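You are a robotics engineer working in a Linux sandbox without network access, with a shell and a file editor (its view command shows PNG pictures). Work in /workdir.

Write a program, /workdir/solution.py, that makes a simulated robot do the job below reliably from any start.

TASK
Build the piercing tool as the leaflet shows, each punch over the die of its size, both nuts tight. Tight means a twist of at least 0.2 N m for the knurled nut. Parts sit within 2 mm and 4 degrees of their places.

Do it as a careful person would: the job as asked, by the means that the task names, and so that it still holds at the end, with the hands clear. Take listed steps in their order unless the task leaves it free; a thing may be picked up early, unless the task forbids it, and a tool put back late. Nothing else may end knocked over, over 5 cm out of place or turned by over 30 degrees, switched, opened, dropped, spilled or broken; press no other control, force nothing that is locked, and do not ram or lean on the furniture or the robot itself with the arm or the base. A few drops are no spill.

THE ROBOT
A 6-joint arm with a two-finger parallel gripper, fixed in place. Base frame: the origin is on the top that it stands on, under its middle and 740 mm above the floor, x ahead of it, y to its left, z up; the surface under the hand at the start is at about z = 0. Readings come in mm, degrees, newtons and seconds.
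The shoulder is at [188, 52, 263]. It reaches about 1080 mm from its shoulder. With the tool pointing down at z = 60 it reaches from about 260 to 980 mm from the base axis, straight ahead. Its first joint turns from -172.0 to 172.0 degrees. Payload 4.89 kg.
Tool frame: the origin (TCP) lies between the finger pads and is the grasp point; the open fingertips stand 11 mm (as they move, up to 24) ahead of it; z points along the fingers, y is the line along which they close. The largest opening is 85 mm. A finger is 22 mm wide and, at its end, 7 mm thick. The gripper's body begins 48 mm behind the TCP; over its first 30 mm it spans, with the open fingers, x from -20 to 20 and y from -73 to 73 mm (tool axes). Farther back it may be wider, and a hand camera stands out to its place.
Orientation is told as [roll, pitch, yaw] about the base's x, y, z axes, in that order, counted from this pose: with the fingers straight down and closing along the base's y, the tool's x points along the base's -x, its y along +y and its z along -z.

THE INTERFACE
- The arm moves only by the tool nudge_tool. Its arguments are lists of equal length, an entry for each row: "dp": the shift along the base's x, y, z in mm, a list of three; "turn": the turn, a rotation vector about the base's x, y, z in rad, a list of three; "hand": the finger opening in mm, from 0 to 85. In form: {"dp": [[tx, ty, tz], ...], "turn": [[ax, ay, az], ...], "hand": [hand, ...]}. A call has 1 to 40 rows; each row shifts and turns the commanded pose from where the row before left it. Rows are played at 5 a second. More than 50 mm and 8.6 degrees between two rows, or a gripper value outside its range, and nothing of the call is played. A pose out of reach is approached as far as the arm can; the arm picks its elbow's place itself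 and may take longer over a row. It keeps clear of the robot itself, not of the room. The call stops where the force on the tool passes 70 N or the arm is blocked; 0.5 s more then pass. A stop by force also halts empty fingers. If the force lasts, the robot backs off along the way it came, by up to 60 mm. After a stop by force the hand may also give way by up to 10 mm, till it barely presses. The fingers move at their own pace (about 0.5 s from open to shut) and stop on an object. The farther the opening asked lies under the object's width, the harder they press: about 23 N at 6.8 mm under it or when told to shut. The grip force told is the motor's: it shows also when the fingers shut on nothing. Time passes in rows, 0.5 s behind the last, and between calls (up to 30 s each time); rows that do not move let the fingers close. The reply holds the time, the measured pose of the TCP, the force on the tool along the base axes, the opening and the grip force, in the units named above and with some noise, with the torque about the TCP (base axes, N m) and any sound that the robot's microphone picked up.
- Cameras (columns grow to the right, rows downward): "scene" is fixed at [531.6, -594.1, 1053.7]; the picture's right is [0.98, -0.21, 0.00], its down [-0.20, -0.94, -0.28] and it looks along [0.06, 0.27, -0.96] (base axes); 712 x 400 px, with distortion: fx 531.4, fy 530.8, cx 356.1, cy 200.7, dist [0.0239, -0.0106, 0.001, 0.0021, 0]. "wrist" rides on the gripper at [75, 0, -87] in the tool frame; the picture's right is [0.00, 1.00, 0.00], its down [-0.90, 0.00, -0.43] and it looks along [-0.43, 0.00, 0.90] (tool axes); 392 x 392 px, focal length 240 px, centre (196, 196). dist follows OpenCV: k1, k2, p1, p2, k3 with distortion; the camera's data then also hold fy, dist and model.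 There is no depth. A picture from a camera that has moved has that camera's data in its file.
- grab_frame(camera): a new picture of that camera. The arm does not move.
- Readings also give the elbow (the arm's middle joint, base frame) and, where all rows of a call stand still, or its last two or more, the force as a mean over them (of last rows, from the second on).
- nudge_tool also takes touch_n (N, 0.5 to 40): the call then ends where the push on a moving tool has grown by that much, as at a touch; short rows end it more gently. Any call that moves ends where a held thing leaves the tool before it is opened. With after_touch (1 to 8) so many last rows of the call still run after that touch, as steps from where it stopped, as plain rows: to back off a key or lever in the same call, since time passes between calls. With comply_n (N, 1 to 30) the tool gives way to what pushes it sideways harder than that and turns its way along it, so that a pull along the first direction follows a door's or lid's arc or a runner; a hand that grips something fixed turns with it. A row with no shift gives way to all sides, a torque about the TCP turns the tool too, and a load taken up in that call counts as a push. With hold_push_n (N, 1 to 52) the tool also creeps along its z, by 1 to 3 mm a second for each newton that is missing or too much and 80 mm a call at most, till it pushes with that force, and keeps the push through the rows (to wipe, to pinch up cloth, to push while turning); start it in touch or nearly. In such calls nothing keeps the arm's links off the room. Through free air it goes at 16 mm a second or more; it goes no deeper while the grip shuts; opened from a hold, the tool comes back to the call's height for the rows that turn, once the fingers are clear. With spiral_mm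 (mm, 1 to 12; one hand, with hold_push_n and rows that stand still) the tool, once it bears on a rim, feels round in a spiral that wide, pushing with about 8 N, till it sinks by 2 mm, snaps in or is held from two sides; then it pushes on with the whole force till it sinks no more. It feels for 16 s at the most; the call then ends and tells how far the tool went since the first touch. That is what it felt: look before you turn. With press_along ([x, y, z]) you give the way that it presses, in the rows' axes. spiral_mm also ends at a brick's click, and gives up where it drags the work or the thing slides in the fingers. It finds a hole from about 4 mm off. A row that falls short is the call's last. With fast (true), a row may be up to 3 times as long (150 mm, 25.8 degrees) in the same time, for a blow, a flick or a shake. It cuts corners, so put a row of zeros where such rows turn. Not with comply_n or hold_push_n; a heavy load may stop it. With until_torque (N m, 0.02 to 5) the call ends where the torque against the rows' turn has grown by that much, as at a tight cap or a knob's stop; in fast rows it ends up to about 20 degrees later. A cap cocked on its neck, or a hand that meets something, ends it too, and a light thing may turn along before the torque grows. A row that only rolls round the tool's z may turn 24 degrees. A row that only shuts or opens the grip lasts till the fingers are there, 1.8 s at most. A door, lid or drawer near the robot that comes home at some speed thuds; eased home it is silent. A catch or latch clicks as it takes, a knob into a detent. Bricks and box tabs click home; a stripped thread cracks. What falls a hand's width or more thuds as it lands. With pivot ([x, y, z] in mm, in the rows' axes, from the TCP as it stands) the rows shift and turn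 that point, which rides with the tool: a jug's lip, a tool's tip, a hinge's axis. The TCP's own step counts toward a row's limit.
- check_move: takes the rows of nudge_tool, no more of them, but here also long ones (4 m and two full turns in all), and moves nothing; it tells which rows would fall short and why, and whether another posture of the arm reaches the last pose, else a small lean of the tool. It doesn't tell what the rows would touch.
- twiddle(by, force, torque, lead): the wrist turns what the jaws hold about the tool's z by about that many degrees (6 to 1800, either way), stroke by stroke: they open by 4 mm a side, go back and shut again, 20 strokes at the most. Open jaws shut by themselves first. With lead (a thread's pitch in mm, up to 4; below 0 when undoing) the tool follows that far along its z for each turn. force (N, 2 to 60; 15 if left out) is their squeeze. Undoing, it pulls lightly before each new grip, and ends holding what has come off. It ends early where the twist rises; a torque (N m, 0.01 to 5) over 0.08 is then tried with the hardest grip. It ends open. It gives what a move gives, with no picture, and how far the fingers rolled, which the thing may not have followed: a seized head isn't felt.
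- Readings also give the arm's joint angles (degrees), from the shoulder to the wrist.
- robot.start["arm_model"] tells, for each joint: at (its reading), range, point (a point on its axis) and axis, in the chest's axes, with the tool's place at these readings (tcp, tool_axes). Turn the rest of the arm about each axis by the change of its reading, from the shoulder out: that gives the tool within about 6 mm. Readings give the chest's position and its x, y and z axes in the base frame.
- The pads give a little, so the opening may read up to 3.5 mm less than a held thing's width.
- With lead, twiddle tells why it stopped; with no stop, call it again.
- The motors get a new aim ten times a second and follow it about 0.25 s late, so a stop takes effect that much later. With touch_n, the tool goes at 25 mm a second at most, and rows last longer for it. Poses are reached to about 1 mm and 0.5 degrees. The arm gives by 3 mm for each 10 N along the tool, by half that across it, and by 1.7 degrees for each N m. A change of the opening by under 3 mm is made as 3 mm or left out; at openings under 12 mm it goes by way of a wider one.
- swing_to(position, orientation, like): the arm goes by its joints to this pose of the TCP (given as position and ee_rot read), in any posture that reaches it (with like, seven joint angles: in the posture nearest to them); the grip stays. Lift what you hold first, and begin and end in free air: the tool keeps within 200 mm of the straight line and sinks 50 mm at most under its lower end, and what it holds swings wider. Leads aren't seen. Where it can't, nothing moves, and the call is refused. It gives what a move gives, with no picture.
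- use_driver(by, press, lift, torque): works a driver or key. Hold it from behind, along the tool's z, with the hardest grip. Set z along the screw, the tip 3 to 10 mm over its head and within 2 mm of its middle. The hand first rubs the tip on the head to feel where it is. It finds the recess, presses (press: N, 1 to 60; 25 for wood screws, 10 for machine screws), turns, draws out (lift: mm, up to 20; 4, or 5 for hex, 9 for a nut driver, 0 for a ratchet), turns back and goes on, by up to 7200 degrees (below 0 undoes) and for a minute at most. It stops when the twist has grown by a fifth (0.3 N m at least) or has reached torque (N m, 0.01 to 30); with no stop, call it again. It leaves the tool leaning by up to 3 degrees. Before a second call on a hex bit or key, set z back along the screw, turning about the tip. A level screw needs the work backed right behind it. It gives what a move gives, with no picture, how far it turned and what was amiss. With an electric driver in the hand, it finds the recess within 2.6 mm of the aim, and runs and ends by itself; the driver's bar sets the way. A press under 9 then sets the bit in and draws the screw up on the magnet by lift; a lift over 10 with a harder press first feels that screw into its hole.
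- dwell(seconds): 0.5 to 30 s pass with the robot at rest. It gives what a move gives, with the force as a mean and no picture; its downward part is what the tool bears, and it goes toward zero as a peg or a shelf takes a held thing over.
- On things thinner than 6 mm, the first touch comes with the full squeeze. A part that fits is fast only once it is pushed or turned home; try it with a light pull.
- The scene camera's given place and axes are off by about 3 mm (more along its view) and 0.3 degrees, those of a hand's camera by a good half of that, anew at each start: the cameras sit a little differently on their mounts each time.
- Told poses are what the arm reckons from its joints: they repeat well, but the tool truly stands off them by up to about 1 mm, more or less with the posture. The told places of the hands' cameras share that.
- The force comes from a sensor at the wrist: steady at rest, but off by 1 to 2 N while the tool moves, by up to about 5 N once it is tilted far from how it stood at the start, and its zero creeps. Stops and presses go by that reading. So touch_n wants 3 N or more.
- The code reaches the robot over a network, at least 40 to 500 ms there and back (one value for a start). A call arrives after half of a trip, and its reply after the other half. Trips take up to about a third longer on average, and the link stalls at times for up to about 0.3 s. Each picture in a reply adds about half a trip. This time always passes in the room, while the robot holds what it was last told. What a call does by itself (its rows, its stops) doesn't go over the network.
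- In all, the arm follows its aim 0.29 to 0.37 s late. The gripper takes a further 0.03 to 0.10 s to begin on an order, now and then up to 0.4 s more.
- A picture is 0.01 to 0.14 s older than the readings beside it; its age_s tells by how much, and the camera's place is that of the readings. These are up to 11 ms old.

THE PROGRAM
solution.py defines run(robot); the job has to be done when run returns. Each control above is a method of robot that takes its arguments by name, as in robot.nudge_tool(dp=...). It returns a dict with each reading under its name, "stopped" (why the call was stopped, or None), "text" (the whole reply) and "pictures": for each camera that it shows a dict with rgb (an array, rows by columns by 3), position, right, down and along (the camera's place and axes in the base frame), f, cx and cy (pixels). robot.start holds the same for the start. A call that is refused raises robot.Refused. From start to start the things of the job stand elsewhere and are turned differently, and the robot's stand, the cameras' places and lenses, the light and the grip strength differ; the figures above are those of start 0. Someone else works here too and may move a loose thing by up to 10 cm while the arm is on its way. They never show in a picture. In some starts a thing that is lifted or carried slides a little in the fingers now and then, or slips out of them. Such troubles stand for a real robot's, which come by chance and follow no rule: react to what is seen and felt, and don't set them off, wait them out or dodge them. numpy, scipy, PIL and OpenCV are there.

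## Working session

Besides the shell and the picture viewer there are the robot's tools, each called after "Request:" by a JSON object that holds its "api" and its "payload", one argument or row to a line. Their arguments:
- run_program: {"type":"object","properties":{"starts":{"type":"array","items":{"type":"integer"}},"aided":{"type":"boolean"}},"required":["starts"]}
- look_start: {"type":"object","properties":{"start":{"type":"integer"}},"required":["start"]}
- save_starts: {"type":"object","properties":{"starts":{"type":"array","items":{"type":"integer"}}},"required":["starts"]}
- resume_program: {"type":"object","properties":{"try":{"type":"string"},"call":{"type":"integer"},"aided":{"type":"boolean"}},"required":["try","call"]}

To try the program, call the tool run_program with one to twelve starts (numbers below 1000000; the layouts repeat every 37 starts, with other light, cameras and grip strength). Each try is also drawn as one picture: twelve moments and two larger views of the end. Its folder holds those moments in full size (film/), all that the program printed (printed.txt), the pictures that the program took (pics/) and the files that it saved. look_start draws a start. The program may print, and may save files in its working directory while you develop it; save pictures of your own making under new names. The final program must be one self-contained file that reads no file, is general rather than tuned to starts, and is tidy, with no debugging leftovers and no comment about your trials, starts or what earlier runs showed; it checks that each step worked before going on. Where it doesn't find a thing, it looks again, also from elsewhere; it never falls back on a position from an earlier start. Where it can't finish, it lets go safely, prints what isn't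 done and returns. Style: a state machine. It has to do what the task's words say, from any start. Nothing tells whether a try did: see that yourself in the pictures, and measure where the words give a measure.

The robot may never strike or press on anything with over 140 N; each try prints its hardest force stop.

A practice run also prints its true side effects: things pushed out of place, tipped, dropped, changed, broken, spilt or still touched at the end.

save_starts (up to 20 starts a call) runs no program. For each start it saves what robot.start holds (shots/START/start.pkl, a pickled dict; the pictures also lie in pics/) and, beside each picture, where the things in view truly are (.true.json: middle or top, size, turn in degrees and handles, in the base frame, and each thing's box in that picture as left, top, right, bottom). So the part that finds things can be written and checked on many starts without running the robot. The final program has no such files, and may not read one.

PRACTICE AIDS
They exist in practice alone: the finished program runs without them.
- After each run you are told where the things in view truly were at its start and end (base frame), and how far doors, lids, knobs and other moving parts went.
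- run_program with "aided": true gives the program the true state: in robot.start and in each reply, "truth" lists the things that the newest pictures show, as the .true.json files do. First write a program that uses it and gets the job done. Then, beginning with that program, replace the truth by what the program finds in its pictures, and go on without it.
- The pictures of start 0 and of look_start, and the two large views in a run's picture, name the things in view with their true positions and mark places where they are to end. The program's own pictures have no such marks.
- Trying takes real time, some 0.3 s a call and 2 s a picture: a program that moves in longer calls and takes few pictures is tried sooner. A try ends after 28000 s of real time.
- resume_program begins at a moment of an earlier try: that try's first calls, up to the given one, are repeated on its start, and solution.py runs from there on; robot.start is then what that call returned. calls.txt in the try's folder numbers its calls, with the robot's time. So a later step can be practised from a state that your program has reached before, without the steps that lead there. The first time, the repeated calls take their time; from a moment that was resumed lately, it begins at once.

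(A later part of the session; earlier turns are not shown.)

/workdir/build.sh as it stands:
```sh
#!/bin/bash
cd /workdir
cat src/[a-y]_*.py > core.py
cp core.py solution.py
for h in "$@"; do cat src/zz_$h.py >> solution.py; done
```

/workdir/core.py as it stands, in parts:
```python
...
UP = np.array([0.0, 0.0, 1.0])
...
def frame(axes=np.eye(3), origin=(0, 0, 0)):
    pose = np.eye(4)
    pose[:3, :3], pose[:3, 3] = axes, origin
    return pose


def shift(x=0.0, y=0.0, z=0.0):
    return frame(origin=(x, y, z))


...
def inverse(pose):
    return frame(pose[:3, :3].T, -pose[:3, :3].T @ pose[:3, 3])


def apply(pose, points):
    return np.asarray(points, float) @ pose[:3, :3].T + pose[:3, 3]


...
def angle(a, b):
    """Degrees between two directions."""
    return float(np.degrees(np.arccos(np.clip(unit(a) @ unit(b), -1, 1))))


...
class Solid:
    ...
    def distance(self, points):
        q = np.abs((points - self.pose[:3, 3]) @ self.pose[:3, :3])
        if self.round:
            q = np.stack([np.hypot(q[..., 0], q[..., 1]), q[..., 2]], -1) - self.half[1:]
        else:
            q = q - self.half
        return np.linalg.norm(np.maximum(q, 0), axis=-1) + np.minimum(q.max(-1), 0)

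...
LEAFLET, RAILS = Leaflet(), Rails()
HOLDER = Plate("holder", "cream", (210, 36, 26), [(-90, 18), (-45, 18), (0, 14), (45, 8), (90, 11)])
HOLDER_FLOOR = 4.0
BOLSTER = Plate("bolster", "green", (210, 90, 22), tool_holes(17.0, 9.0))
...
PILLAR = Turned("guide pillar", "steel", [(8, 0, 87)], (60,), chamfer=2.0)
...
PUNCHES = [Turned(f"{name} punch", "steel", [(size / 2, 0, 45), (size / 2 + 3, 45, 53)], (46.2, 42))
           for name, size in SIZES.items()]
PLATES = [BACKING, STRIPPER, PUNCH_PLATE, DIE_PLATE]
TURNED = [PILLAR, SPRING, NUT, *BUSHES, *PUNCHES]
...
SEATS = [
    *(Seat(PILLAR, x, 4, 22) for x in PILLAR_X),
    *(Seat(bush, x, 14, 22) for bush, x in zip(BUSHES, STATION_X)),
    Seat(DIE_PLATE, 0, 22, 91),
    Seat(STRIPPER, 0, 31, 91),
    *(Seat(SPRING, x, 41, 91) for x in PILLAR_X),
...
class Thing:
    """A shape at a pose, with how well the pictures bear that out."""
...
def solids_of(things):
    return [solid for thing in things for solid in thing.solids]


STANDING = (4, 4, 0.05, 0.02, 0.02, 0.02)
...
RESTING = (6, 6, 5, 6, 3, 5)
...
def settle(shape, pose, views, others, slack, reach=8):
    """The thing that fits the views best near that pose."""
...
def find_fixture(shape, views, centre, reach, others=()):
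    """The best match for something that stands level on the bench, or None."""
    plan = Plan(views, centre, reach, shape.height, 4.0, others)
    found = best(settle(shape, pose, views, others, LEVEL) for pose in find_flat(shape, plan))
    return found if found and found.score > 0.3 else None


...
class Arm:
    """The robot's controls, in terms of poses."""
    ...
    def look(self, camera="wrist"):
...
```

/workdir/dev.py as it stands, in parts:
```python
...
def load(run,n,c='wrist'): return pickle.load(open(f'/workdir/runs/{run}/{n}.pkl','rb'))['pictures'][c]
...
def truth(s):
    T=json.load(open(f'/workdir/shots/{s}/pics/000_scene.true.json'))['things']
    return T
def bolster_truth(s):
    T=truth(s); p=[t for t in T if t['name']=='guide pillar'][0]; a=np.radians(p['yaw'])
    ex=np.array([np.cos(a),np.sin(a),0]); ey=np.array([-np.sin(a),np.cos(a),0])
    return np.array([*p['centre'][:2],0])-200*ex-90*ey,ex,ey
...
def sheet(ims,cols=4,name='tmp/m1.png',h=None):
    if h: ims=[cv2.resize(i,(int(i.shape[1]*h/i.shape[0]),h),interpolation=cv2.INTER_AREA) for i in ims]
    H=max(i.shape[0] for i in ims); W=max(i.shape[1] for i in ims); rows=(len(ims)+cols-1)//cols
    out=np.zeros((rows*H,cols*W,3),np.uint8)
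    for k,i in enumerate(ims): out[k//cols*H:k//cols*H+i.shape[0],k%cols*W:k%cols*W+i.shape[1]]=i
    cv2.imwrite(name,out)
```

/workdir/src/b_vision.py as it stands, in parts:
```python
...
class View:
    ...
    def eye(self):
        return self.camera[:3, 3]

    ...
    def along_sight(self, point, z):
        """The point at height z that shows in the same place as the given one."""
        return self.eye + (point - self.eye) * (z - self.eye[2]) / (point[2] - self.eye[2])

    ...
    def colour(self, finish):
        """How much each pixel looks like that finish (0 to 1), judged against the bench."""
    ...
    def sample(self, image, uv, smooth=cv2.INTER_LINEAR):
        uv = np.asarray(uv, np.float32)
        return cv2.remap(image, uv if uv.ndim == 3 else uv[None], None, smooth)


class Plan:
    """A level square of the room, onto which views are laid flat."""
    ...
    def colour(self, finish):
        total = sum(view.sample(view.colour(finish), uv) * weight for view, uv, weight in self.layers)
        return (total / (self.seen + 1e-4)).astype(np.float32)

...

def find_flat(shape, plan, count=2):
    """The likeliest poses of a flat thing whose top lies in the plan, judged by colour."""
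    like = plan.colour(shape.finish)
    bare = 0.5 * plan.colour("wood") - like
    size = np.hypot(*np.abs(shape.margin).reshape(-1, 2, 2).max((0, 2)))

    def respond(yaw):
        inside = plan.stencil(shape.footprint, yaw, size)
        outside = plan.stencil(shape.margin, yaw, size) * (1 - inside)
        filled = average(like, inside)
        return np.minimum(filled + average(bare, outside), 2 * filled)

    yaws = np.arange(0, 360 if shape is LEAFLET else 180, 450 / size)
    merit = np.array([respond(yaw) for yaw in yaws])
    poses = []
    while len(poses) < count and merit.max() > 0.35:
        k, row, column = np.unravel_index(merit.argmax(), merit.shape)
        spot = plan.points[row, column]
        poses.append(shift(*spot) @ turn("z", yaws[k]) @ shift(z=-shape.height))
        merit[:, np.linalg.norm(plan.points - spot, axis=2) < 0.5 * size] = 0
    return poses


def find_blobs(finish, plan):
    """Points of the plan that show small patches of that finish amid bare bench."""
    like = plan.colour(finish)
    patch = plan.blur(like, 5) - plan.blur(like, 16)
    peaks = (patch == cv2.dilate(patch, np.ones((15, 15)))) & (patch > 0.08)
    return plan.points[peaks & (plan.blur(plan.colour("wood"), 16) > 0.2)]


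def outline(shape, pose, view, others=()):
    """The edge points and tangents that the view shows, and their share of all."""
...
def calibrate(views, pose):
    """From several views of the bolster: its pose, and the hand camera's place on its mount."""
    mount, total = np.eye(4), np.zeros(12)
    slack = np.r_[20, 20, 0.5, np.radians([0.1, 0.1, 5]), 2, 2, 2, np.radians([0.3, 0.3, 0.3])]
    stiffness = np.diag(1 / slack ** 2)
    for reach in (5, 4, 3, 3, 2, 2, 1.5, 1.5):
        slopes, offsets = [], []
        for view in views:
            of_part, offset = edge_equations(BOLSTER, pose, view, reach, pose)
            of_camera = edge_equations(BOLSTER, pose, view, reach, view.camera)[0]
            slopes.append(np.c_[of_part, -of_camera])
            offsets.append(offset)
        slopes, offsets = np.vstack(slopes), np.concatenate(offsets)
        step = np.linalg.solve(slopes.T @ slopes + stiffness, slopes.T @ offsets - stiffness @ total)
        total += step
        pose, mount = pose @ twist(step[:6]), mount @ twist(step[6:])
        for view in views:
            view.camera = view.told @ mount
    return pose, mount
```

Request:
{"api": "run_program", "payload": {
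  "starts": [0,2,5,14,28,50],
  "aided": true
}}

```text
start 0: the program ran to its end; ended at 69 s after 70 calls; force stops 0; side effects: none; picture: runs/012_start0/film.png
truly, at the start (base frame, mm): guide pillar middle [750.0, -240.0, 48.0], turned 0.0 degrees; guide pillar middle [795.0, -240.0, 48.0], turned 0.0 degrees; small die bush middle [926.0, -433.0, 9.0], turned -23.0 degrees; medium die bush middle [771.0, -297.0, 9.0], turned -175.0 degrees; large die bush middle [906.0, -186.0, 9.0], turned -30.0 degrees; die plate middle [270.0, -298.0, 15.0], turned 0.0 degrees; stripper plate middle [272.0, -445.0, 15.0], turned 3.0 degrees; die spring middle [701.0, -448.0, 15.0], turned 85.0 degrees; die spring middle [606.0, -140.0, 15.0], turned -159.0 degrees; punch plate middle [270.0, -224.0, 29.0], turned 0.0 degrees; small punch middle [885.0, -240.0, 31.0], turned 0.0 degrees; medium punch middle [660.0, -498.0, 27.0], turned -105.0 degrees; large punch middle [816.0, -395.0, 27.0], turned -152.0 degrees; backing plate middle [503.0, -465.0, 5.0], turned -121.0 degrees; knurled nut middle [677.0, -232.0, 9.0], turned 14.0 degrees; knurled nut middle [724.0, -301.0, 9.0], turned -60.0 degrees
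truly, at the end (base frame, mm): guide pillar middle [750.0, -240.0, 48.0], turned 0.0 degrees; small die bush middle [926.0, -433.0, 9.0], turned -23.0 degrees; large die bush middle [906.0, -186.0, 9.0], turned -30.0 degrees; die plate middle [270.0, -298.0, 15.0], turned 0.0 degrees; stripper plate middle [272.0, -445.0, 15.0], turned 3.0 degrees; die spring middle [606.0, -140.0, 15.0], turned -159.0 degrees; punch plate middle [270.0, -224.0, 29.0], turned 0.0 degrees; medium punch middle [660.0, -498.0, 27.0], turned -105.0 degrees; large punch middle [816.0, -395.0, 27.0], turned -152.0 degrees; backing plate middle [503.0, -465.0, 5.0], turned -121.0 degrees; knurled nut middle [677.0, -232.0, 9.0], turned 14.0 degrees; knurled nut middle [724.0, -301.0, 9.0], turned -60.0 degrees; tool bolster middle [550.0, -330.0, 11.0], turned 0.0 degrees
cands [array([ 553.1, -332.7]), array([ 621.1, -332.7]), array([ 485.1, -332.7])]
bolster [ 548.9 -331.6    0. ] [ 1. -0.] 0.9111859607712691
leaflet (array([ 42.9, 223. ,  -0. ]), array([ 1., -0.]), 0.37848097393114694)
leaflet (array([ 31., 227.,  -0.]), array([ 1., -0.]), 0.42366426841069876)
cal [ 549.8 -330.7    0.1] [-0.3  0.9  2.3] [0.91, 0.93, 0.92, 0.92, 0.93]
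  check would fall short: row 7, 8, 9, 10, 11 (row 7: the arm would meet the robot's body; short by 4.0 mm and 0.0 degrees; no clear posture reaches the last pose from here; it does with the tool turned by [2.0, 15.0, -2.0] degrees about the base axes)
  check would fall short: row 8, 9, 10 (row 8: the arm would meet the robot's body; short by 21.0 mm and 5.0 degrees; no clear posture reaches the last pose from here; it does with the tool turned by [-6.0, 13.0, -3.0] degrees about the base axes)
real 69.0881769657135

start 2: the program ran to its end; ended at 90 s after 70 calls; force stops 0; side effects: none; picture: runs/012_start2/film.png
truly, at the start (base frame, mm): guide pillar middle [240.0, -350.0, 48.0], turned 90.0 degrees; guide pillar middle [240.0, -305.0, 48.0], turned 90.0 degrees; small die bush middle [398.0, -185.0, 9.0], turned -11.0 degrees; medium die bush middle [326.0, -412.0, 9.0], turned -123.0 degrees; large die bush middle [232.0, -493.0, 9.0], turned 111.0 degrees; die plate middle [298.0, -830.0, 15.0], turned 90.0 degrees; stripper plate middle [446.0, -830.0, 15.0], turned 90.0 degrees; die spring middle [507.0, -547.0, 15.0], turned 97.0 degrees; die spring middle [247.0, -562.0, 15.0], turned 21.0 degrees; punch plate middle [169.0, -824.0, 24.0], turned -169.0 degrees; small punch middle [240.0, -215.0, 31.0], turned 90.0 degrees; medium punch middle [296.0, -355.0, 27.0], turned 180.0 degrees; large punch middle [428.0, -530.0, 27.0], turned 131.0 degrees; backing plate middle [503.0, -745.0, 5.0], turned 89.0 degrees; knurled nut middle [453.0, -346.0, 9.0], turned 127.0 degrees; knurled nut middle [378.0, -394.0, 9.0], turned -138.0 degrees
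truly, at the end (base frame, mm): guide pillar middle [240.0, -350.0, 48.0], turned 90.0 degrees; guide pillar middle [240.0, -305.0, 48.0], turned 90.0 degrees; small die bush middle [398.0, -185.0, 9.0], turned -11.0 degrees; medium die bush middle [326.0, -412.0, 9.0], turned -123.0 degrees; large die bush middle [232.0, -493.0, 9.0], turned 111.0 degrees; die plate middle [298.0, -830.0, 15.0], turned 90.0 degrees; stripper plate middle [446.0, -830.0, 15.0], turned 90.0 degrees; die spring middle [507.0, -547.0, 15.0], turned 97.0 degrees; die spring middle [247.0, -562.0, 15.0], turned 21.0 degrees; punch plate middle [169.0, -824.0, 24.0], turned -169.0 degrees; small punch middle [240.0, -215.0, 31.0], turned 90.0 degrees; medium punch middle [296.0, -355.0, 27.0], turned 180.0 degrees; large punch middle [428.0, -530.0, 27.0], turned 131.0 degrees; backing plate middle [503.0, -745.0, 5.0], turned 89.0 degrees; knurled nut middle [453.0, -346.0, 9.0], turned 127.0 degrees; knurled nut middle [378.0, -394.0, 9.0], turned -138.0 degrees
cands [array([ 333., -543.]), array([ 333., -611.]), array([ 337., -475.])]
bolster [ 329.7 -550.1    0. ] [0. 1.] 0.8966867501104057
leaflet (array([ 34.2, 230.2,  -0. ]), array([-0.1,  1. ]), 0.5831904376930584)
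leaflet (array([-170.3,  423.5,   -0. ]), array([1. , 0.1]), 0.43859334687835927)
cal [ 329.9 -549.8    0.1] [0.5 0.8 1.8] [0.87, 0.91, 0.87, 0.9, 0.88]
  check would fall short: row 2, 3, 4, 5 (row 2: the arm would meet the robot's body; short by 14.0 mm and 6.0 degrees; no clear posture reaches the last pose from here; it does with the tool turned by [-12.0, 9.0, -3.0] degrees about the base axes)
  check would fall short: row 3, 4, 5, 6, 7 (row 3: the arm would meet the robot's body; short by 13.0 mm and 8.0 degrees; no clear posture reaches the last pose from here; it does with the tool turned by [-6.0, 14.0, -2.0] degrees about the base axes)
real 78.03258419036865

start 5: the program ran to its end; ended at 90 s after 70 calls; force stops 0; side effects: none; picture: runs/012_start5/film.png
truly, at the start (base frame, mm): guide pillar middle [750.0, -240.0, 48.0], turned 0.0 degrees; guide pillar middle [795.0, -240.0, 48.0], turned 0.0 degrees; small die bush middle [629.0, -254.0, 9.0], turned -70.0 degrees; medium die bush middle [728.0, -395.0, 9.0], turned -5.0 degrees; large die bush middle [970.0, -479.0, 9.0], turned 79.0 degrees; die plate middle [268.0, -338.0, 15.0], turned 4.0 degrees; stripper plate middle [270.0, -446.0, 15.0], turned 0.0 degrees; die spring middle [848.0, -154.0, 15.0], turned -101.0 degrees; die spring middle [969.0, -315.0, 15.0], turned 125.0 degrees; punch plate middle [444.0, -216.0, 19.0], turned -166.0 degrees; small punch middle [885.0, -240.0, 31.0], turned 0.0 degrees; medium punch middle [1030.0, -383.0, 27.0], turned -16.0 degrees; large punch middle [735.0, -301.0, 27.0], turned -166.0 degrees; backing plate middle [594.0, -467.0, 5.0], turned 42.0 degrees; knurled nut middle [950.0, -376.0, 9.0], turned 48.0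 degrees; knurled nut middle [772.0, -505.0, 9.0], turned 172.0 degrees
truly, at the end (base frame, mm): guide pillar middle [795.0, -240.0, 48.0], turned 0.0 degrees; medium die bush middle [728.0, -395.0, 9.0], turned -5.0 degrees; large die bush middle [970.0, -479.0, 9.0], turned 79.0 degrees; die plate middle [268.0, -338.0, 15.0], turned 4.0 degrees; stripper plate middle [270.0, -446.0, 15.0], turned 0.0 degrees; die spring middle [848.0, -154.0, 15.0], turned -101.0 degrees; die spring middle [969.0, -315.0, 15.0], turned 125.0 degrees; punch plate middle [444.0, -216.0, 19.0], turned -166.0 degrees; small punch middle [885.0, -240.0, 31.0], turned 0.0 degrees; medium punch middle [1030.0, -383.0, 27.0], turned -16.0 degrees; backing plate middle [594.0, -467.0, 5.0], turned 42.0 degrees; knurled nut middle [950.0, -376.0, 9.0], turned 48.0 degrees; knurled nut middle [772.0, -505.0, 9.0], turned 172.0 degrees; tool bolster middle [550.0, -330.0, 11.0], turned 0.0 degrees
cands [array([ 550.2, -325.4]), array([ 482.2, -325.4]), array([ 618.2, -325.4])]
bolster [ 549.6 -329.     0. ] [ 1. -0.] 0.9142398431971882
leaflet (array([-35.3, 223. ,  -0. ]), array([1. , 0.1]), 0.42991481488631034)
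leaflet (array([-34.1, 227.6,  -0. ]), array([1. , 0.1]), 0.3167182009829105)
cal [ 550.2 -329.9    0. ] [0.8 0.9 0.3] [0.94, 0.92, 0.9, 0.92, 0.92]
  check would fall short: row 7, 8, 9, 10, 11 (row 7: the arm would meet the robot's body; short by 4.0 mm and 0.0 degrees; no clear posture reaches the last pose from here; it does with the tool turned by [2.0, 15.0, -2.0] degrees about the base axes)
  check would fall short: row 8, 9, 10 (row 8: the arm would meet the robot's body; short by 22.0 mm and 5.0 degrees; no clear posture reaches the last pose from here; it does with the tool turned by [-6.0, 13.0, -3.0] degrees about the base axes)
real 73.40102458000183

start 14: the program ran to its end; ended at 68 s after 68 calls; force stops 0; side effects: none; picture: runs/012_start14/film.png
truly, at the start (base frame, mm): guide pillar middle [750.0, -190.0, 48.0], turned 0.0 degrees; guide pillar middle [795.0, -190.0, 48.0], turned 0.0 degrees; small die bush middle [953.0, -331.0, 9.0], turned -116.0 degrees; medium die bush middle [820.0, -120.0, 9.0], turned 5.0 degrees; large die bush middle [506.0, -359.0, 9.0], turned 68.0 degrees; die plate middle [270.0, -223.0, 15.0], turned -2.0 degrees; stripper plate middle [273.0, -399.0, 15.0], turned -2.0 degrees; die spring middle [927.0, -375.0, 15.0], turned -2.0 degrees; die spring middle [546.0, -192.0, 15.0], turned -35.0 degrees; punch plate middle [471.0, -121.0, 19.0], turned 3.0 degrees; small punch middle [885.0, -190.0, 31.0], turned 0.0 degrees; medium punch middle [686.0, -217.0, 27.0], turned 93.0 degrees; large punch middle [928.0, -96.0, 27.0], turned 142.0 degrees; backing plate middle [270.0, -322.0, 15.0], turned 0.0 degrees; knurled nut middle [1027.0, -307.0, 9.0], turned -107.0 degrees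; knurled nut middle [716.0, -290.0, 9.0], turned -1.0 degrees
truly, at the end (base frame, mm): guide pillar middle [750.0, -190.0, 48.0], turned 0.0 degrees; guide pillar middle [795.0, -190.0, 48.0], turned 0.0 degrees; small die bush middle [953.0, -331.0, 9.0], turned -116.0 degrees; medium die bush middle [820.0, -120.0, 9.0], turned 5.0 degrees; large die bush middle [506.0, -359.0, 9.0], turned 68.0 degrees; die plate middle [270.0, -223.0, 15.0], turned -2.0 degrees; stripper plate middle [273.0, -399.0, 15.0], turned -2.0 degrees; die spring middle [927.0, -375.0, 15.0], turned -2.0 degrees; die spring middle [546.0, -192.0, 15.0], turned -35.0 degrees; punch plate middle [471.0, -121.0, 19.0], turned 3.0 degrees; small punch middle [885.0, -190.0, 31.0], turned 0.0 degrees; medium punch middle [686.0, -217.0, 27.0], turned 93.0 degrees; large punch middle [928.0, -96.0, 27.0], turned 142.0 degrees; backing plate middle [270.0, -322.0, 15.0], turned 0.0 degrees; knurled nut middle [1027.0, -307.0, 9.0], turned -107.0 degrees; knurled nut middle [716.0, -290.0, 9.0], turned -1.0 degrees
cands [array([ 540.2, -283.9]), array([ 472.2, -283.9]), array([ 608.2, -283.9])]
bolster [ 552.3 -282.4   -0. ] [ 1. -0.] 0.8678184299755081
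leaflet (array([-42.8, 245.6,   0. ]), array([1., 0.]), 0.6154117792506676)
leaflet (array([-48. , 248.7,   0. ]), array([1., 0.]), 0.5880836777528893)
cal [ 550.4 -280.3   -0.1] [-0.9 -1.5 -2. ] [0.89, 0.88, 0.84, 0.89, 0.89]
real 69.10802102088928

start 28: the program ran to its end; ended at 66 s after 68 calls; force stops 0; side effects: none; picture: runs/012_start28/film.png
truly, at the start (base frame, mm): guide pillar middle [750.0, -240.0, 48.0], turned 0.0 degrees; guide pillar middle [795.0, -240.0, 48.0], turned 0.0 degrees; small die bush middle [922.0, -375.0, 9.0], turned -150.0 degrees; medium die bush middle [806.0, -376.0, 9.0], turned -154.0 degrees; large die bush middle [926.0, -323.0, 9.0], turned 69.0 degrees; die plate middle [270.0, -298.0, 15.0], turned 0.0 degrees; stripper plate middle [270.0, -446.0, 15.0], turned 0.0 degrees; die spring middle [702.0, -318.0, 15.0], turned 14.0 degrees; die spring middle [862.0, -413.0, 15.0], turned 154.0 degrees; punch plate middle [317.0, -188.0, 28.0], turned 165.0 degrees; small punch middle [885.0, -240.0, 31.0], turned 0.0 degrees; medium punch middle [839.0, -478.0, 27.0], turned -48.0 degrees; large punch middle [638.0, -412.0, 27.0], turned -70.0 degrees; backing plate middle [225.0, -367.0, 15.0], turned -8.0 degrees; knurled nut middle [781.0, -433.0, 9.0], turned 117.0 degrees; knurled nut middle [865.0, -175.0, 9.0], turned 62.0 degrees
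truly, at the end (base frame, mm): guide pillar middle [750.0, -240.0, 48.0], turned 0.0 degrees; guide pillar middle [795.0, -240.0, 48.0], turned 0.0 degrees; small die bush middle [922.0, -375.0, 9.0], turned -150.0 degrees; medium die bush middle [806.0, -376.0, 9.0], turned -154.0 degrees; large die bush middle [926.0, -323.0, 9.0], turned 69.0 degrees; die plate middle [270.0, -298.0, 15.0], turned 0.0 degrees; stripper plate middle [270.0, -446.0, 15.0], turned 0.0 degrees; die spring middle [702.0, -318.0, 15.0], turned 14.0 degrees; die spring middle [862.0, -413.0, 15.0], turned 154.0 degrees; punch plate middle [317.0, -188.0, 28.0], turned 165.0 degrees; small punch middle [885.0, -240.0, 31.0], turned 0.0 degrees; medium punch middle [839.0, -478.0, 27.0], turned -48.0 degrees; knurled nut middle [781.0, -433.0, 9.0], turned 117.0 degrees; knurled nut middle [865.0, -175.0, 9.0], turned 62.0 degrees; tool bolster middle [550.0, -330.0, 11.0], turned 0.0 degrees
cands [array([ 549.5, -337.4]), array([ 617.5, -337.4]), array([ 481.5, -337.4])]
bolster [ 548.7 -329.1    0. ] [1. 0.] 0.6982011747062953
leaflet (array([-36.2, 227.5,  -0. ]), array([1. , 0.1]), 0.4409861754055813)
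leaflet (array([-53.7, 219.5,  -0. ]), array([1. , 0.1]), 0.5223788170361835)
cal [ 549.6 -329.3    0.4] [ 0.2 -1.4  4.7] [0.83, 0.86, 0.83, 0.87, 0.86]
real 62.3689329624176

start 50: the program ran to its end; ended at 67 s after 70 calls; force stops 0; side effects: none; picture: runs/012_start50/film.png
truly, at the start (base frame, mm): guide pillar middle [346.0, -148.0, 48.0], turned 135.0 degrees; guide pillar middle [315.0, -117.0, 48.0], turned 135.0 degrees; small die bush middle [230.0, 127.0, 9.0], turned 44.0 degrees; medium die bush middle [358.0, -209.0, 9.0], turned -172.0 degrees; large die bush middle [175.0, -82.0, 9.0], turned 74.0 degrees; die plate middle [728.0, -449.0, 15.0], turned 136.0 degrees; stripper plate middle [832.0, -342.0, 15.0], turned 135.0 degrees; die spring middle [571.0, -59.0, 15.0], turned 67.0 degrees; die spring middle [517.0, -18.0, 15.0], turned 9.0 degrees; punch plate middle [670.0, -509.0, 29.0], turned 136.0 degrees; small punch middle [251.0, -53.0, 31.0], turned 135.0 degrees; medium punch middle [352.0, -85.0, 27.0], turned 34.0 degrees; large punch middle [471.0, 76.0, 27.0], turned 89.0 degrees; backing plate middle [779.0, -395.0, 15.0], turned 135.0 degrees; knurled nut middle [375.0, -24.0, 9.0], turned -141.0 degrees; knurled nut middle [378.0, 72.0, 9.0], turned 116.0 degrees
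truly, at the end (base frame, mm): guide pillar middle [346.0, -148.0, 48.0], turned 135.0 degrees; guide pillar middle [315.0, -117.0, 48.0], turned 135.0 degrees; small die bush middle [230.0, 127.0, 9.0], turned 44.0 degrees; medium die bush middle [358.0, -209.0, 9.0], turned -172.0 degrees; large die bush middle [175.0, -82.0, 9.0], turned 74.0 degrees; die plate middle [728.0, -449.0, 15.0], turned 136.0 degrees; stripper plate middle [832.0, -342.0, 15.0], turned 135.0 degrees; die spring middle [571.0, -59.0, 15.0], turned 67.0 degrees; die spring middle [517.0, -18.0, 15.0], turned 9.0 degrees; punch plate middle [670.0, -509.0, 29.0], turned 136.0 degrees; small punch middle [251.0, -53.0, 31.0], turned 135.0 degrees; medium punch middle [352.0, -85.0, 27.0], turned 34.0 degrees; large punch middle [471.0, 76.0, 27.0], turned 89.0 degrees; backing plate middle [779.0, -395.0, 15.0], turned 135.0 degrees; knurled nut middle [375.0, -24.0, 9.0], turned -141.0 degrees; knurled nut middle [378.0, 72.0, 9.0], turned 116.0 degrees
cands [array([ 563.5, -226.2]), array([ 639.5, -246.2]), array([ 583.5, -290.2])]
bolster [ 551.6 -226.1    0. ] [-0.7  0.7] 0.8996615311315836
leaflet (array([ 55.8, 245.1,  -0. ]), array([-0.8,  0.6]), 0.6304458323892406)
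leaflet (array([ 52.8, 243.6,   0. ]), array([-0.8,  0.6]), 0.6927494419889011)
cal [ 551.2 -226.2    0.1] [ 0.6 -0.7  1.9] [0.88, 0.9, 0.89, 0.92, 0.91]
  check would fall short: row 2, 3, 4, 5, 6, 7 (row 2: the arm would meet the robot's body; short by 13.0 mm and 5.0 degrees; no clear posture reaches the last pose from here; it does with the tool turned by [-4.0, 14.0, -3.0] degrees about the base axes)
  check would fall short: row 1, 2, 3, 4, 5 (row 1: the arm would meet the robot's body; short by 19.0 mm and 3.0 degrees; no clear posture reaches the last pose from here; it does with the tool turned by [4.0, 14.0, -2.0] degrees about the base axes)
real 69.4203987121582
```

```bash
cd /workdir
cat >> src/c_bench.py <<'E'


class Bench:
    """What is known of the bench: its fixtures, the loose parts and the tool built so far."""

    def __init__(self):
        self.fixtures, self.loose, self.built = [], [], []

    def solids(self, without=None):
        return solids_of(thing for thing in self.fixtures + self.loose + self.built if thing is not without)

    def candidates(self, shape):
        return [thing for thing in self.loose if thing.shape is shape]

    def update(self, views, centre, reach):
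        """Find anew the loose parts that the views show within reach of the centre."""
        def inside(thing):
            return np.linalg.norm(thing.pose[:2, 3] - centre[:2]) < reach

        def in_sight(thing):
            return any(outline(thing.shape, thing.pose, view, self.solids(thing))[2] > 0.6 for view in views)

        earlier = [thing for thing in self.loose if inside(thing) and in_sight(thing)]
        self.loose = [thing for thing in self.loose if thing not in earlier]
        self.accept([thing for thing in self.plates(views, centre, reach, earlier) if inside(thing)])
        self.accept([thing for thing in self.in_holder(views) if inside(thing)])
        self.accept([thing for thing in self.turned(views, centre, reach, earlier) if inside(thing)])

    def plates(self, views, centre, reach, earlier):
        fixed = solids_of(self.built + [thing for thing in self.fixtures if thing.shape is not RAILS])
        plan = Plan(views, centre, reach + 110, 15.0, 4.0, fixed)
        for shape in PLATES:
            guesses = [thing.pose for thing in earlier if thing.shape is shape] or find_flat(shape, plan)
            for pose in guesses:
                yield settle(shape, pose, views, fixed, RESTING)

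    def in_holder(self, views):
        for holder in self.fixtures:
            for x, diameter in HOLDER.holes * (holder.shape is HOLDER):
                for shape in (PILLAR, *PUNCHES):
                    if 0 < diameter - 2 * shape.sections[0][0] < 3:
                        pose = shift(*apply(holder.pose, (x, 0, HOLDER_FLOOR)))
                        yield settle(shape, pose, views, self.solids(), STANDING, 2)

    def turned(self, views, centre, reach, earlier):
        known = self.solids()
        guesses = [(thing.shape, thing.pose[:3, 3]) for thing in earlier if thing.shape in TURNED]
        for view in views:
            plan = Plan([view], view.along_sight(view.eye + view.camera[:3, 2], 15), 330, 15.0, 2.0, known)
            for finish in ("steel", "yellow"):
                for blob in find_blobs(finish, plan):
                    for shape in (shape for shape in TURNED if shape.finish == finish):
                        spot = view.along_sight(blob, 0.9 * shape.height) * (1, 1, 0)
                        if not any(s is shape and np.linalg.norm(p - spot) < 5 for s, p in guesses):
                            guesses.append((shape, spot))
        for shape, spot in guesses:
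            if np.linalg.norm(spot[:2] - centre[:2]) < reach + 10:
                yield settle(shape, shift(*spot), views, known, STANDING, 6)

    def accept(self, things):
        """Take in the best of the matches, no more of a kind than there are and none in another."""
        for thing in sorted(things, key=lambda thing: -thing.score):
            wanted = sum(seat.shape is thing.shape for seat in SEATS[len(self.built) - 1:])
            crowded = any(solid.distance(thing.top - UP) < 6 for solid in solids_of(self.loose))
            if thing.score > 0.3 and not crowded and len(self.candidates(thing.shape)) < wanted:
                self.loose.append(thing)
E
sed -i 's/def find_flat(shape, plan, count=2)/def find_flat(shape, plan, count=3)/; s/np.radians(\[0.1, 0.1, 5\]), 2, 2, 2,/np.radians([0.1, 0.1, 5]), 2, 2, 4,/' src/b_vision.py
./build.sh
cat >> dev.py <<'E'
class Fake:
    def __init__(s,e): s.start=e['state']; s.e=e
    def grab_frame(s,camera): return {'pictures':{camera:s.e['pic']}}
def view_of(e,mount=np.eye(4)):
    import core as C
    a=C.Arm(Fake(e)); a.mount=mount; return a.look(e['cam'])
def getlog(run): return pickle.load(open(f'/workdir/runs/{run}/log.pkl','rb'))
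def compare(things,T):
    import core as C
    out=[]; used=set()
    for t in T:
        c=[x for x in things if np.hypot(*(x.pose[:2,3]-t['centre'][:2]))<12]
        if not c: out.append(f"MISSING {t['name']} {t['centre']}"); continue
        x=c[0]; used.add(x); mid=C.apply(x.pose,(0,0,t['size'][2]/2 if 'punch plate'==t['name'] else x.shape.height/2)); e=np.hypot(*(mid[:2]-t['centre'][:2]))
        s=f"{x.score:.2f}"
        bad=x.shape.name!=t['name'] or e>2.0
        if isinstance(x.shape,C.Plate):
            dy=(np.degrees(np.arctan2(x.pose[1,0],x.pose[0,0]))-t['yaw']+180)%360-180
            if x.shape is C.BACKING: dy=(dy+90)%180-90
            tl=C.angle(x.pose[:3,2],C.UP); dz=mid[2]-t['centre'][2]
            bad|=abs(dy)>2 or abs(tl-t['tilt'])>2.5 or abs(dz)>2.5
            if bad: s+=f" dyaw {dy:.0f} tilt {tl:.0f}/{t['tilt']} dz {dz:.1f}"
        out.append(f"[BAD {t['name']} as {x.shape.name} e{e:.1f} {s}]" if bad else s)
    for x in things:
        if x not in used: out.append(f"EXTRA {x.shape.name} {x.pose[:3,3].round()} {x.score:.2f}")
    return ' '.join(out)
E
cat > t_sweep.py <<'E'
from dev import *
from core import *
import time,sys
np.set_printoptions(precision=1,suppress=True,linewidth=200)
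def prep(run):
    s=int(run.split('start')[1]); log=getlog(run)
    s=s%37 if s%37!=13 else 50
    o,ex,ey=bolster_truth(s); B=frame(np.c_[ex,ey,UP],o)
    B,mount=calibrate([view_of(e) for e in log if e['tag']=='cal'],B)
    return s,log,B,mount
if __name__=='__main__':
  for run in sys.argv[1:]:
    s,log,B,mount=prep(run); t0=time.time()
    b=Bench(); b.built=[Thing(BOLSTER,B)]
    high=[view_of(e) for e in log if e['tag']=='high']
    l=find_fixture(LEAFLET,high[1:],apply(B,(0,330,0)),420,b.solids()); b.fixtures.append(l)
    V=[view_of(e,mount) for e in log if e['tag'] in('cal','sweep')]
    t1=time.time()
    for sh in (HOLDER,RAILS):
        b.fixtures.append(find_fixture(sh,V,B[:3,3],560,b.solids()))
    t2=time.time()
    print(run,[(f.shape.name,apply(inverse(B),f.pose[:3,3])[:2],round(np.degrees(np.arctan2(f.pose[:3,0]@B[:3,1],f.pose[:3,0]@B[:3,0]))),round(f.score,2)) for f in b.fixtures if f])
    b.update(V,apply(B,(70,30,0)),560)
    print('   ',compare(b.loose,truth(s)),'| t',round(t1-t0,1),round(t2-t1,1),round(time.time()-t2,1))
E
python3 t_sweep.py $(cd runs; ls -d 012_*)
```

```text
012_start0 [('leaflet', array([ 81. , 221.7]), 0, 0.44), ('holder', array([246.7,  90.2]), 0, 0.41), ('rails', array([-279.9,  -62.4]), 90, 0.45)]
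    0.60 0.47 0.73 0.65 0.70 0.82 0.79 0.64 0.63 0.76 [BAD small punch as medium punch e2.2 0.30] MISSING medium punch [660.0, -498.0, 27.0] 0.60 0.86 0.66 0.66 EXTRA small punch [ 929. -435.   -0.] 0.36 | t 1.6 1.7 34.7
012_start14 [('leaflet', array([-40.9, 243.5]), 2, 0.61), ('holder', array([311.2,  90.2]), 0, 0.41), ('rails', array([-280.1,   47.6]), 90, 0.44)]
    [BAD guide pillar as guide pillar e2.9 0.33] 0.41 0.62 0.65 0.60 0.72 0.71 0.74 0.61 [BAD punch plate as punch plate e0.3 0.72 dyaw -0 tilt 1/0 dz -2.8] MISSING small punch [885.0, -190.0, 31.0] 0.67 0.62 0.74 0.68 0.65 EXTRA small punch [ 515. -348.    0.] 0.37 | t 1.6 1.7 35.1
012_start2 [('leaflet', array([ 47.9, 231.8]), 5, 0.68), ('holder', array([290.2,  90.1]), 0, 0.57), ('rails', array([-279.8,   51.6]), -90, 0.57)]
    0.60 0.60 0.69 0.68 0.69 0.77 0.80 0.72 0.61 [BAD punch plate as punch plate e0.8 0.68 dyaw 0 tilt 12/13 dz -2.5] 0.54 0.61 0.62 [BAD backing plate as backing plate e0.4 0.86 dyaw 0 tilt 4/0 dz 0.5] 0.68 0.70 | t 1.7 1.8 35.6
012_start28 [('leaflet', array([-67.7, 226.2]), 4, 0.62), ('holder', array([290.6,  90.2]), 0, 0.58), ('rails', array([-280.,   50.]), 90, 0.49)]
    0.63 0.63 0.69 0.65 0.67 0.73 0.78 0.65 0.68 [BAD punch plate as punch plate e0.4 0.72 dyaw 0 tilt 7/6 dz -3.5] 0.55 0.61 0.60 0.84 0.75 0.69 | t 1.5 1.7 52.4
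012_start5 [('leaflet', array([-82.7, 217.2]), 8, 0.49), ('holder', array([245.4,  90.9]), 0, 0.44), ('rails', array([-279.5,   -5.3]), 90, 0.62)]
    0.63 0.44 0.62 0.68 0.73 0.84 0.77 0.70 0.68 0.81 MISSING small punch [885.0, -240.0, 31.0] 0.63 0.69 0.89 0.66 0.67 | t 1.5 1.6 36.6
012_start50 [('leaflet', array([ 39.4, 241.8]), 10, 0.49), ('holder', array([290.5,  89.8]), 0, 0.57), ('rails', array([-279.6,  -51.9]), -90, 0.34)]
    0.64 0.63 0.67 0.63 0.55 0.84 0.85 0.70 0.72 0.79 0.57 0.68 0.72 0.85 0.74 0.71 | t 1.3 1.4 30.6
```

```bash
cd /workdir && cat > t_look.py <<'E'
from t_sweep import *
ims=[]
for run in sys.argv[1:]:
    s,log,B,mount=prep(run)
    V=[view_of(e,mount) for e in log if e['tag'] in('cal','sweep')]
    p=Plan(V,apply(B,(70,30,0)),520,20,2.0)
    rgb=np.dstack([sum(v.sample(v.rgb[...,c].copy(),uv)*w for v,uv,w in p.layers)/(p.seen+1e-4) for c in (2,1,0)])
    ims+=[rgb[::-1].clip(0,255).astype(np.uint8)]+[cv2.cvtColor((p.colour(f)[::-1]*255).clip(0,255).astype(np.uint8),cv2.COLOR_GRAY2BGR) for f in ('cream','steel')]
    ims[-3:]=[i[100:420] for i in ims[-3:]]
sheet(ims,3)
E
python3 t_look.py 012_start0 012_start5 012_start14
python3 - <<'E'
import cProfile,pstats,sys
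sys.argv=['x','012_start0']
cProfile.run(open('/workdir/t_sweep.py').read(),'/tmp/prof')
pstats.Stats('/tmp/prof').sort_stats('cumtime').print_stats(22)
E
```

```text
012_start0 [('leaflet', array([ 81. , 221.7]), 0, 0.44), ('holder', array([246.7,  90.2]), 0, 0.41), ('rails', array([-279.9,  -62.4]), 90, 0.45)]
    0.60 0.47 0.73 0.65 0.70 0.82 0.79 0.64 0.63 0.76 [BAD small punch as medium punch e2.2 0.30] MISSING medium punch [660.0, -498.0, 27.0] 0.60 0.86 0.66 0.66 EXTRA small punch [ 929. -435.   -0.] 0.36 | t 1.7 1.8 46.0
Fri Dec 25 09:11:56 2026    /tmp/prof

         28520027 function calls (28499363 primitive calls) in 50.394 seconds

   Ordered by: cumulative time
   List reduced from 2360 to 22 due to restriction <22>

   ncalls  tottime  percall  cumtime  percall filename:lineno(function)
    386/1    0.004    0.000   50.399   50.399 {built-in method builtins.exec}
        1    0.004    0.004   46.031   46.031 /workdir/core.py:649(update)
      668    0.012    0.000   43.369    0.065 /workdir/core.py:612(settle)
      643    0.010    0.000   41.235    0.064 /workdir/core.py:679(turned)
    21163    0.452    0.000   36.857    0.002 /workdir/core.py:455(outline)
   567926    9.916    0.000   25.181    0.000 /workdir/core.py:108(hides)
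    21163    1.010    0.000   24.480    0.001 /workdir/core.py:349(sees)
      668    0.037    0.000   23.410    0.035 /workdir/core.py:601(showing)
      704    0.092    0.000   14.185    0.020 /workdir/core.py:534(fit)
     5470    0.329    0.000   14.080    0.003 /workdir/core.py:509(edge_equations)
    20071    0.092    0.000    8.012    0.000 /workdir/core.py:175(edges)
  1665396    7.909    0.000    7.909    0.000 {method 'reduce' of 'numpy.ufunc' objects}
    82863    0.872    0.000    4.982    0.000 /workdir/core.py:129(circle)
        7    0.024    0.003    4.514    0.645 /workdir/core.py:424(find_flat)
  1248152    4.069    0.000    4.287    0.000 /workdir/core.py:49(apply)
       13    0.000    0.000    4.136    0.318 /workdir/core.py:663(plates)
      486    0.039    0.000    4.097    0.008 /workdir/core.py:430(respond)
   596692    1.957    0.000    3.884    0.000 /workdir/core.py:45(inverse)
      972    0.008    0.000    3.845    0.004 /workdir/core.py:420(average)
      972    3.826    0.004    3.826    0.004 {filter2D}
      683    0.011    0.000    3.639    0.005 /workdir/core.py:607(judged)
     1722    0.018    0.000    3.623    0.002 /workdir/core.py:525(agreement)
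```

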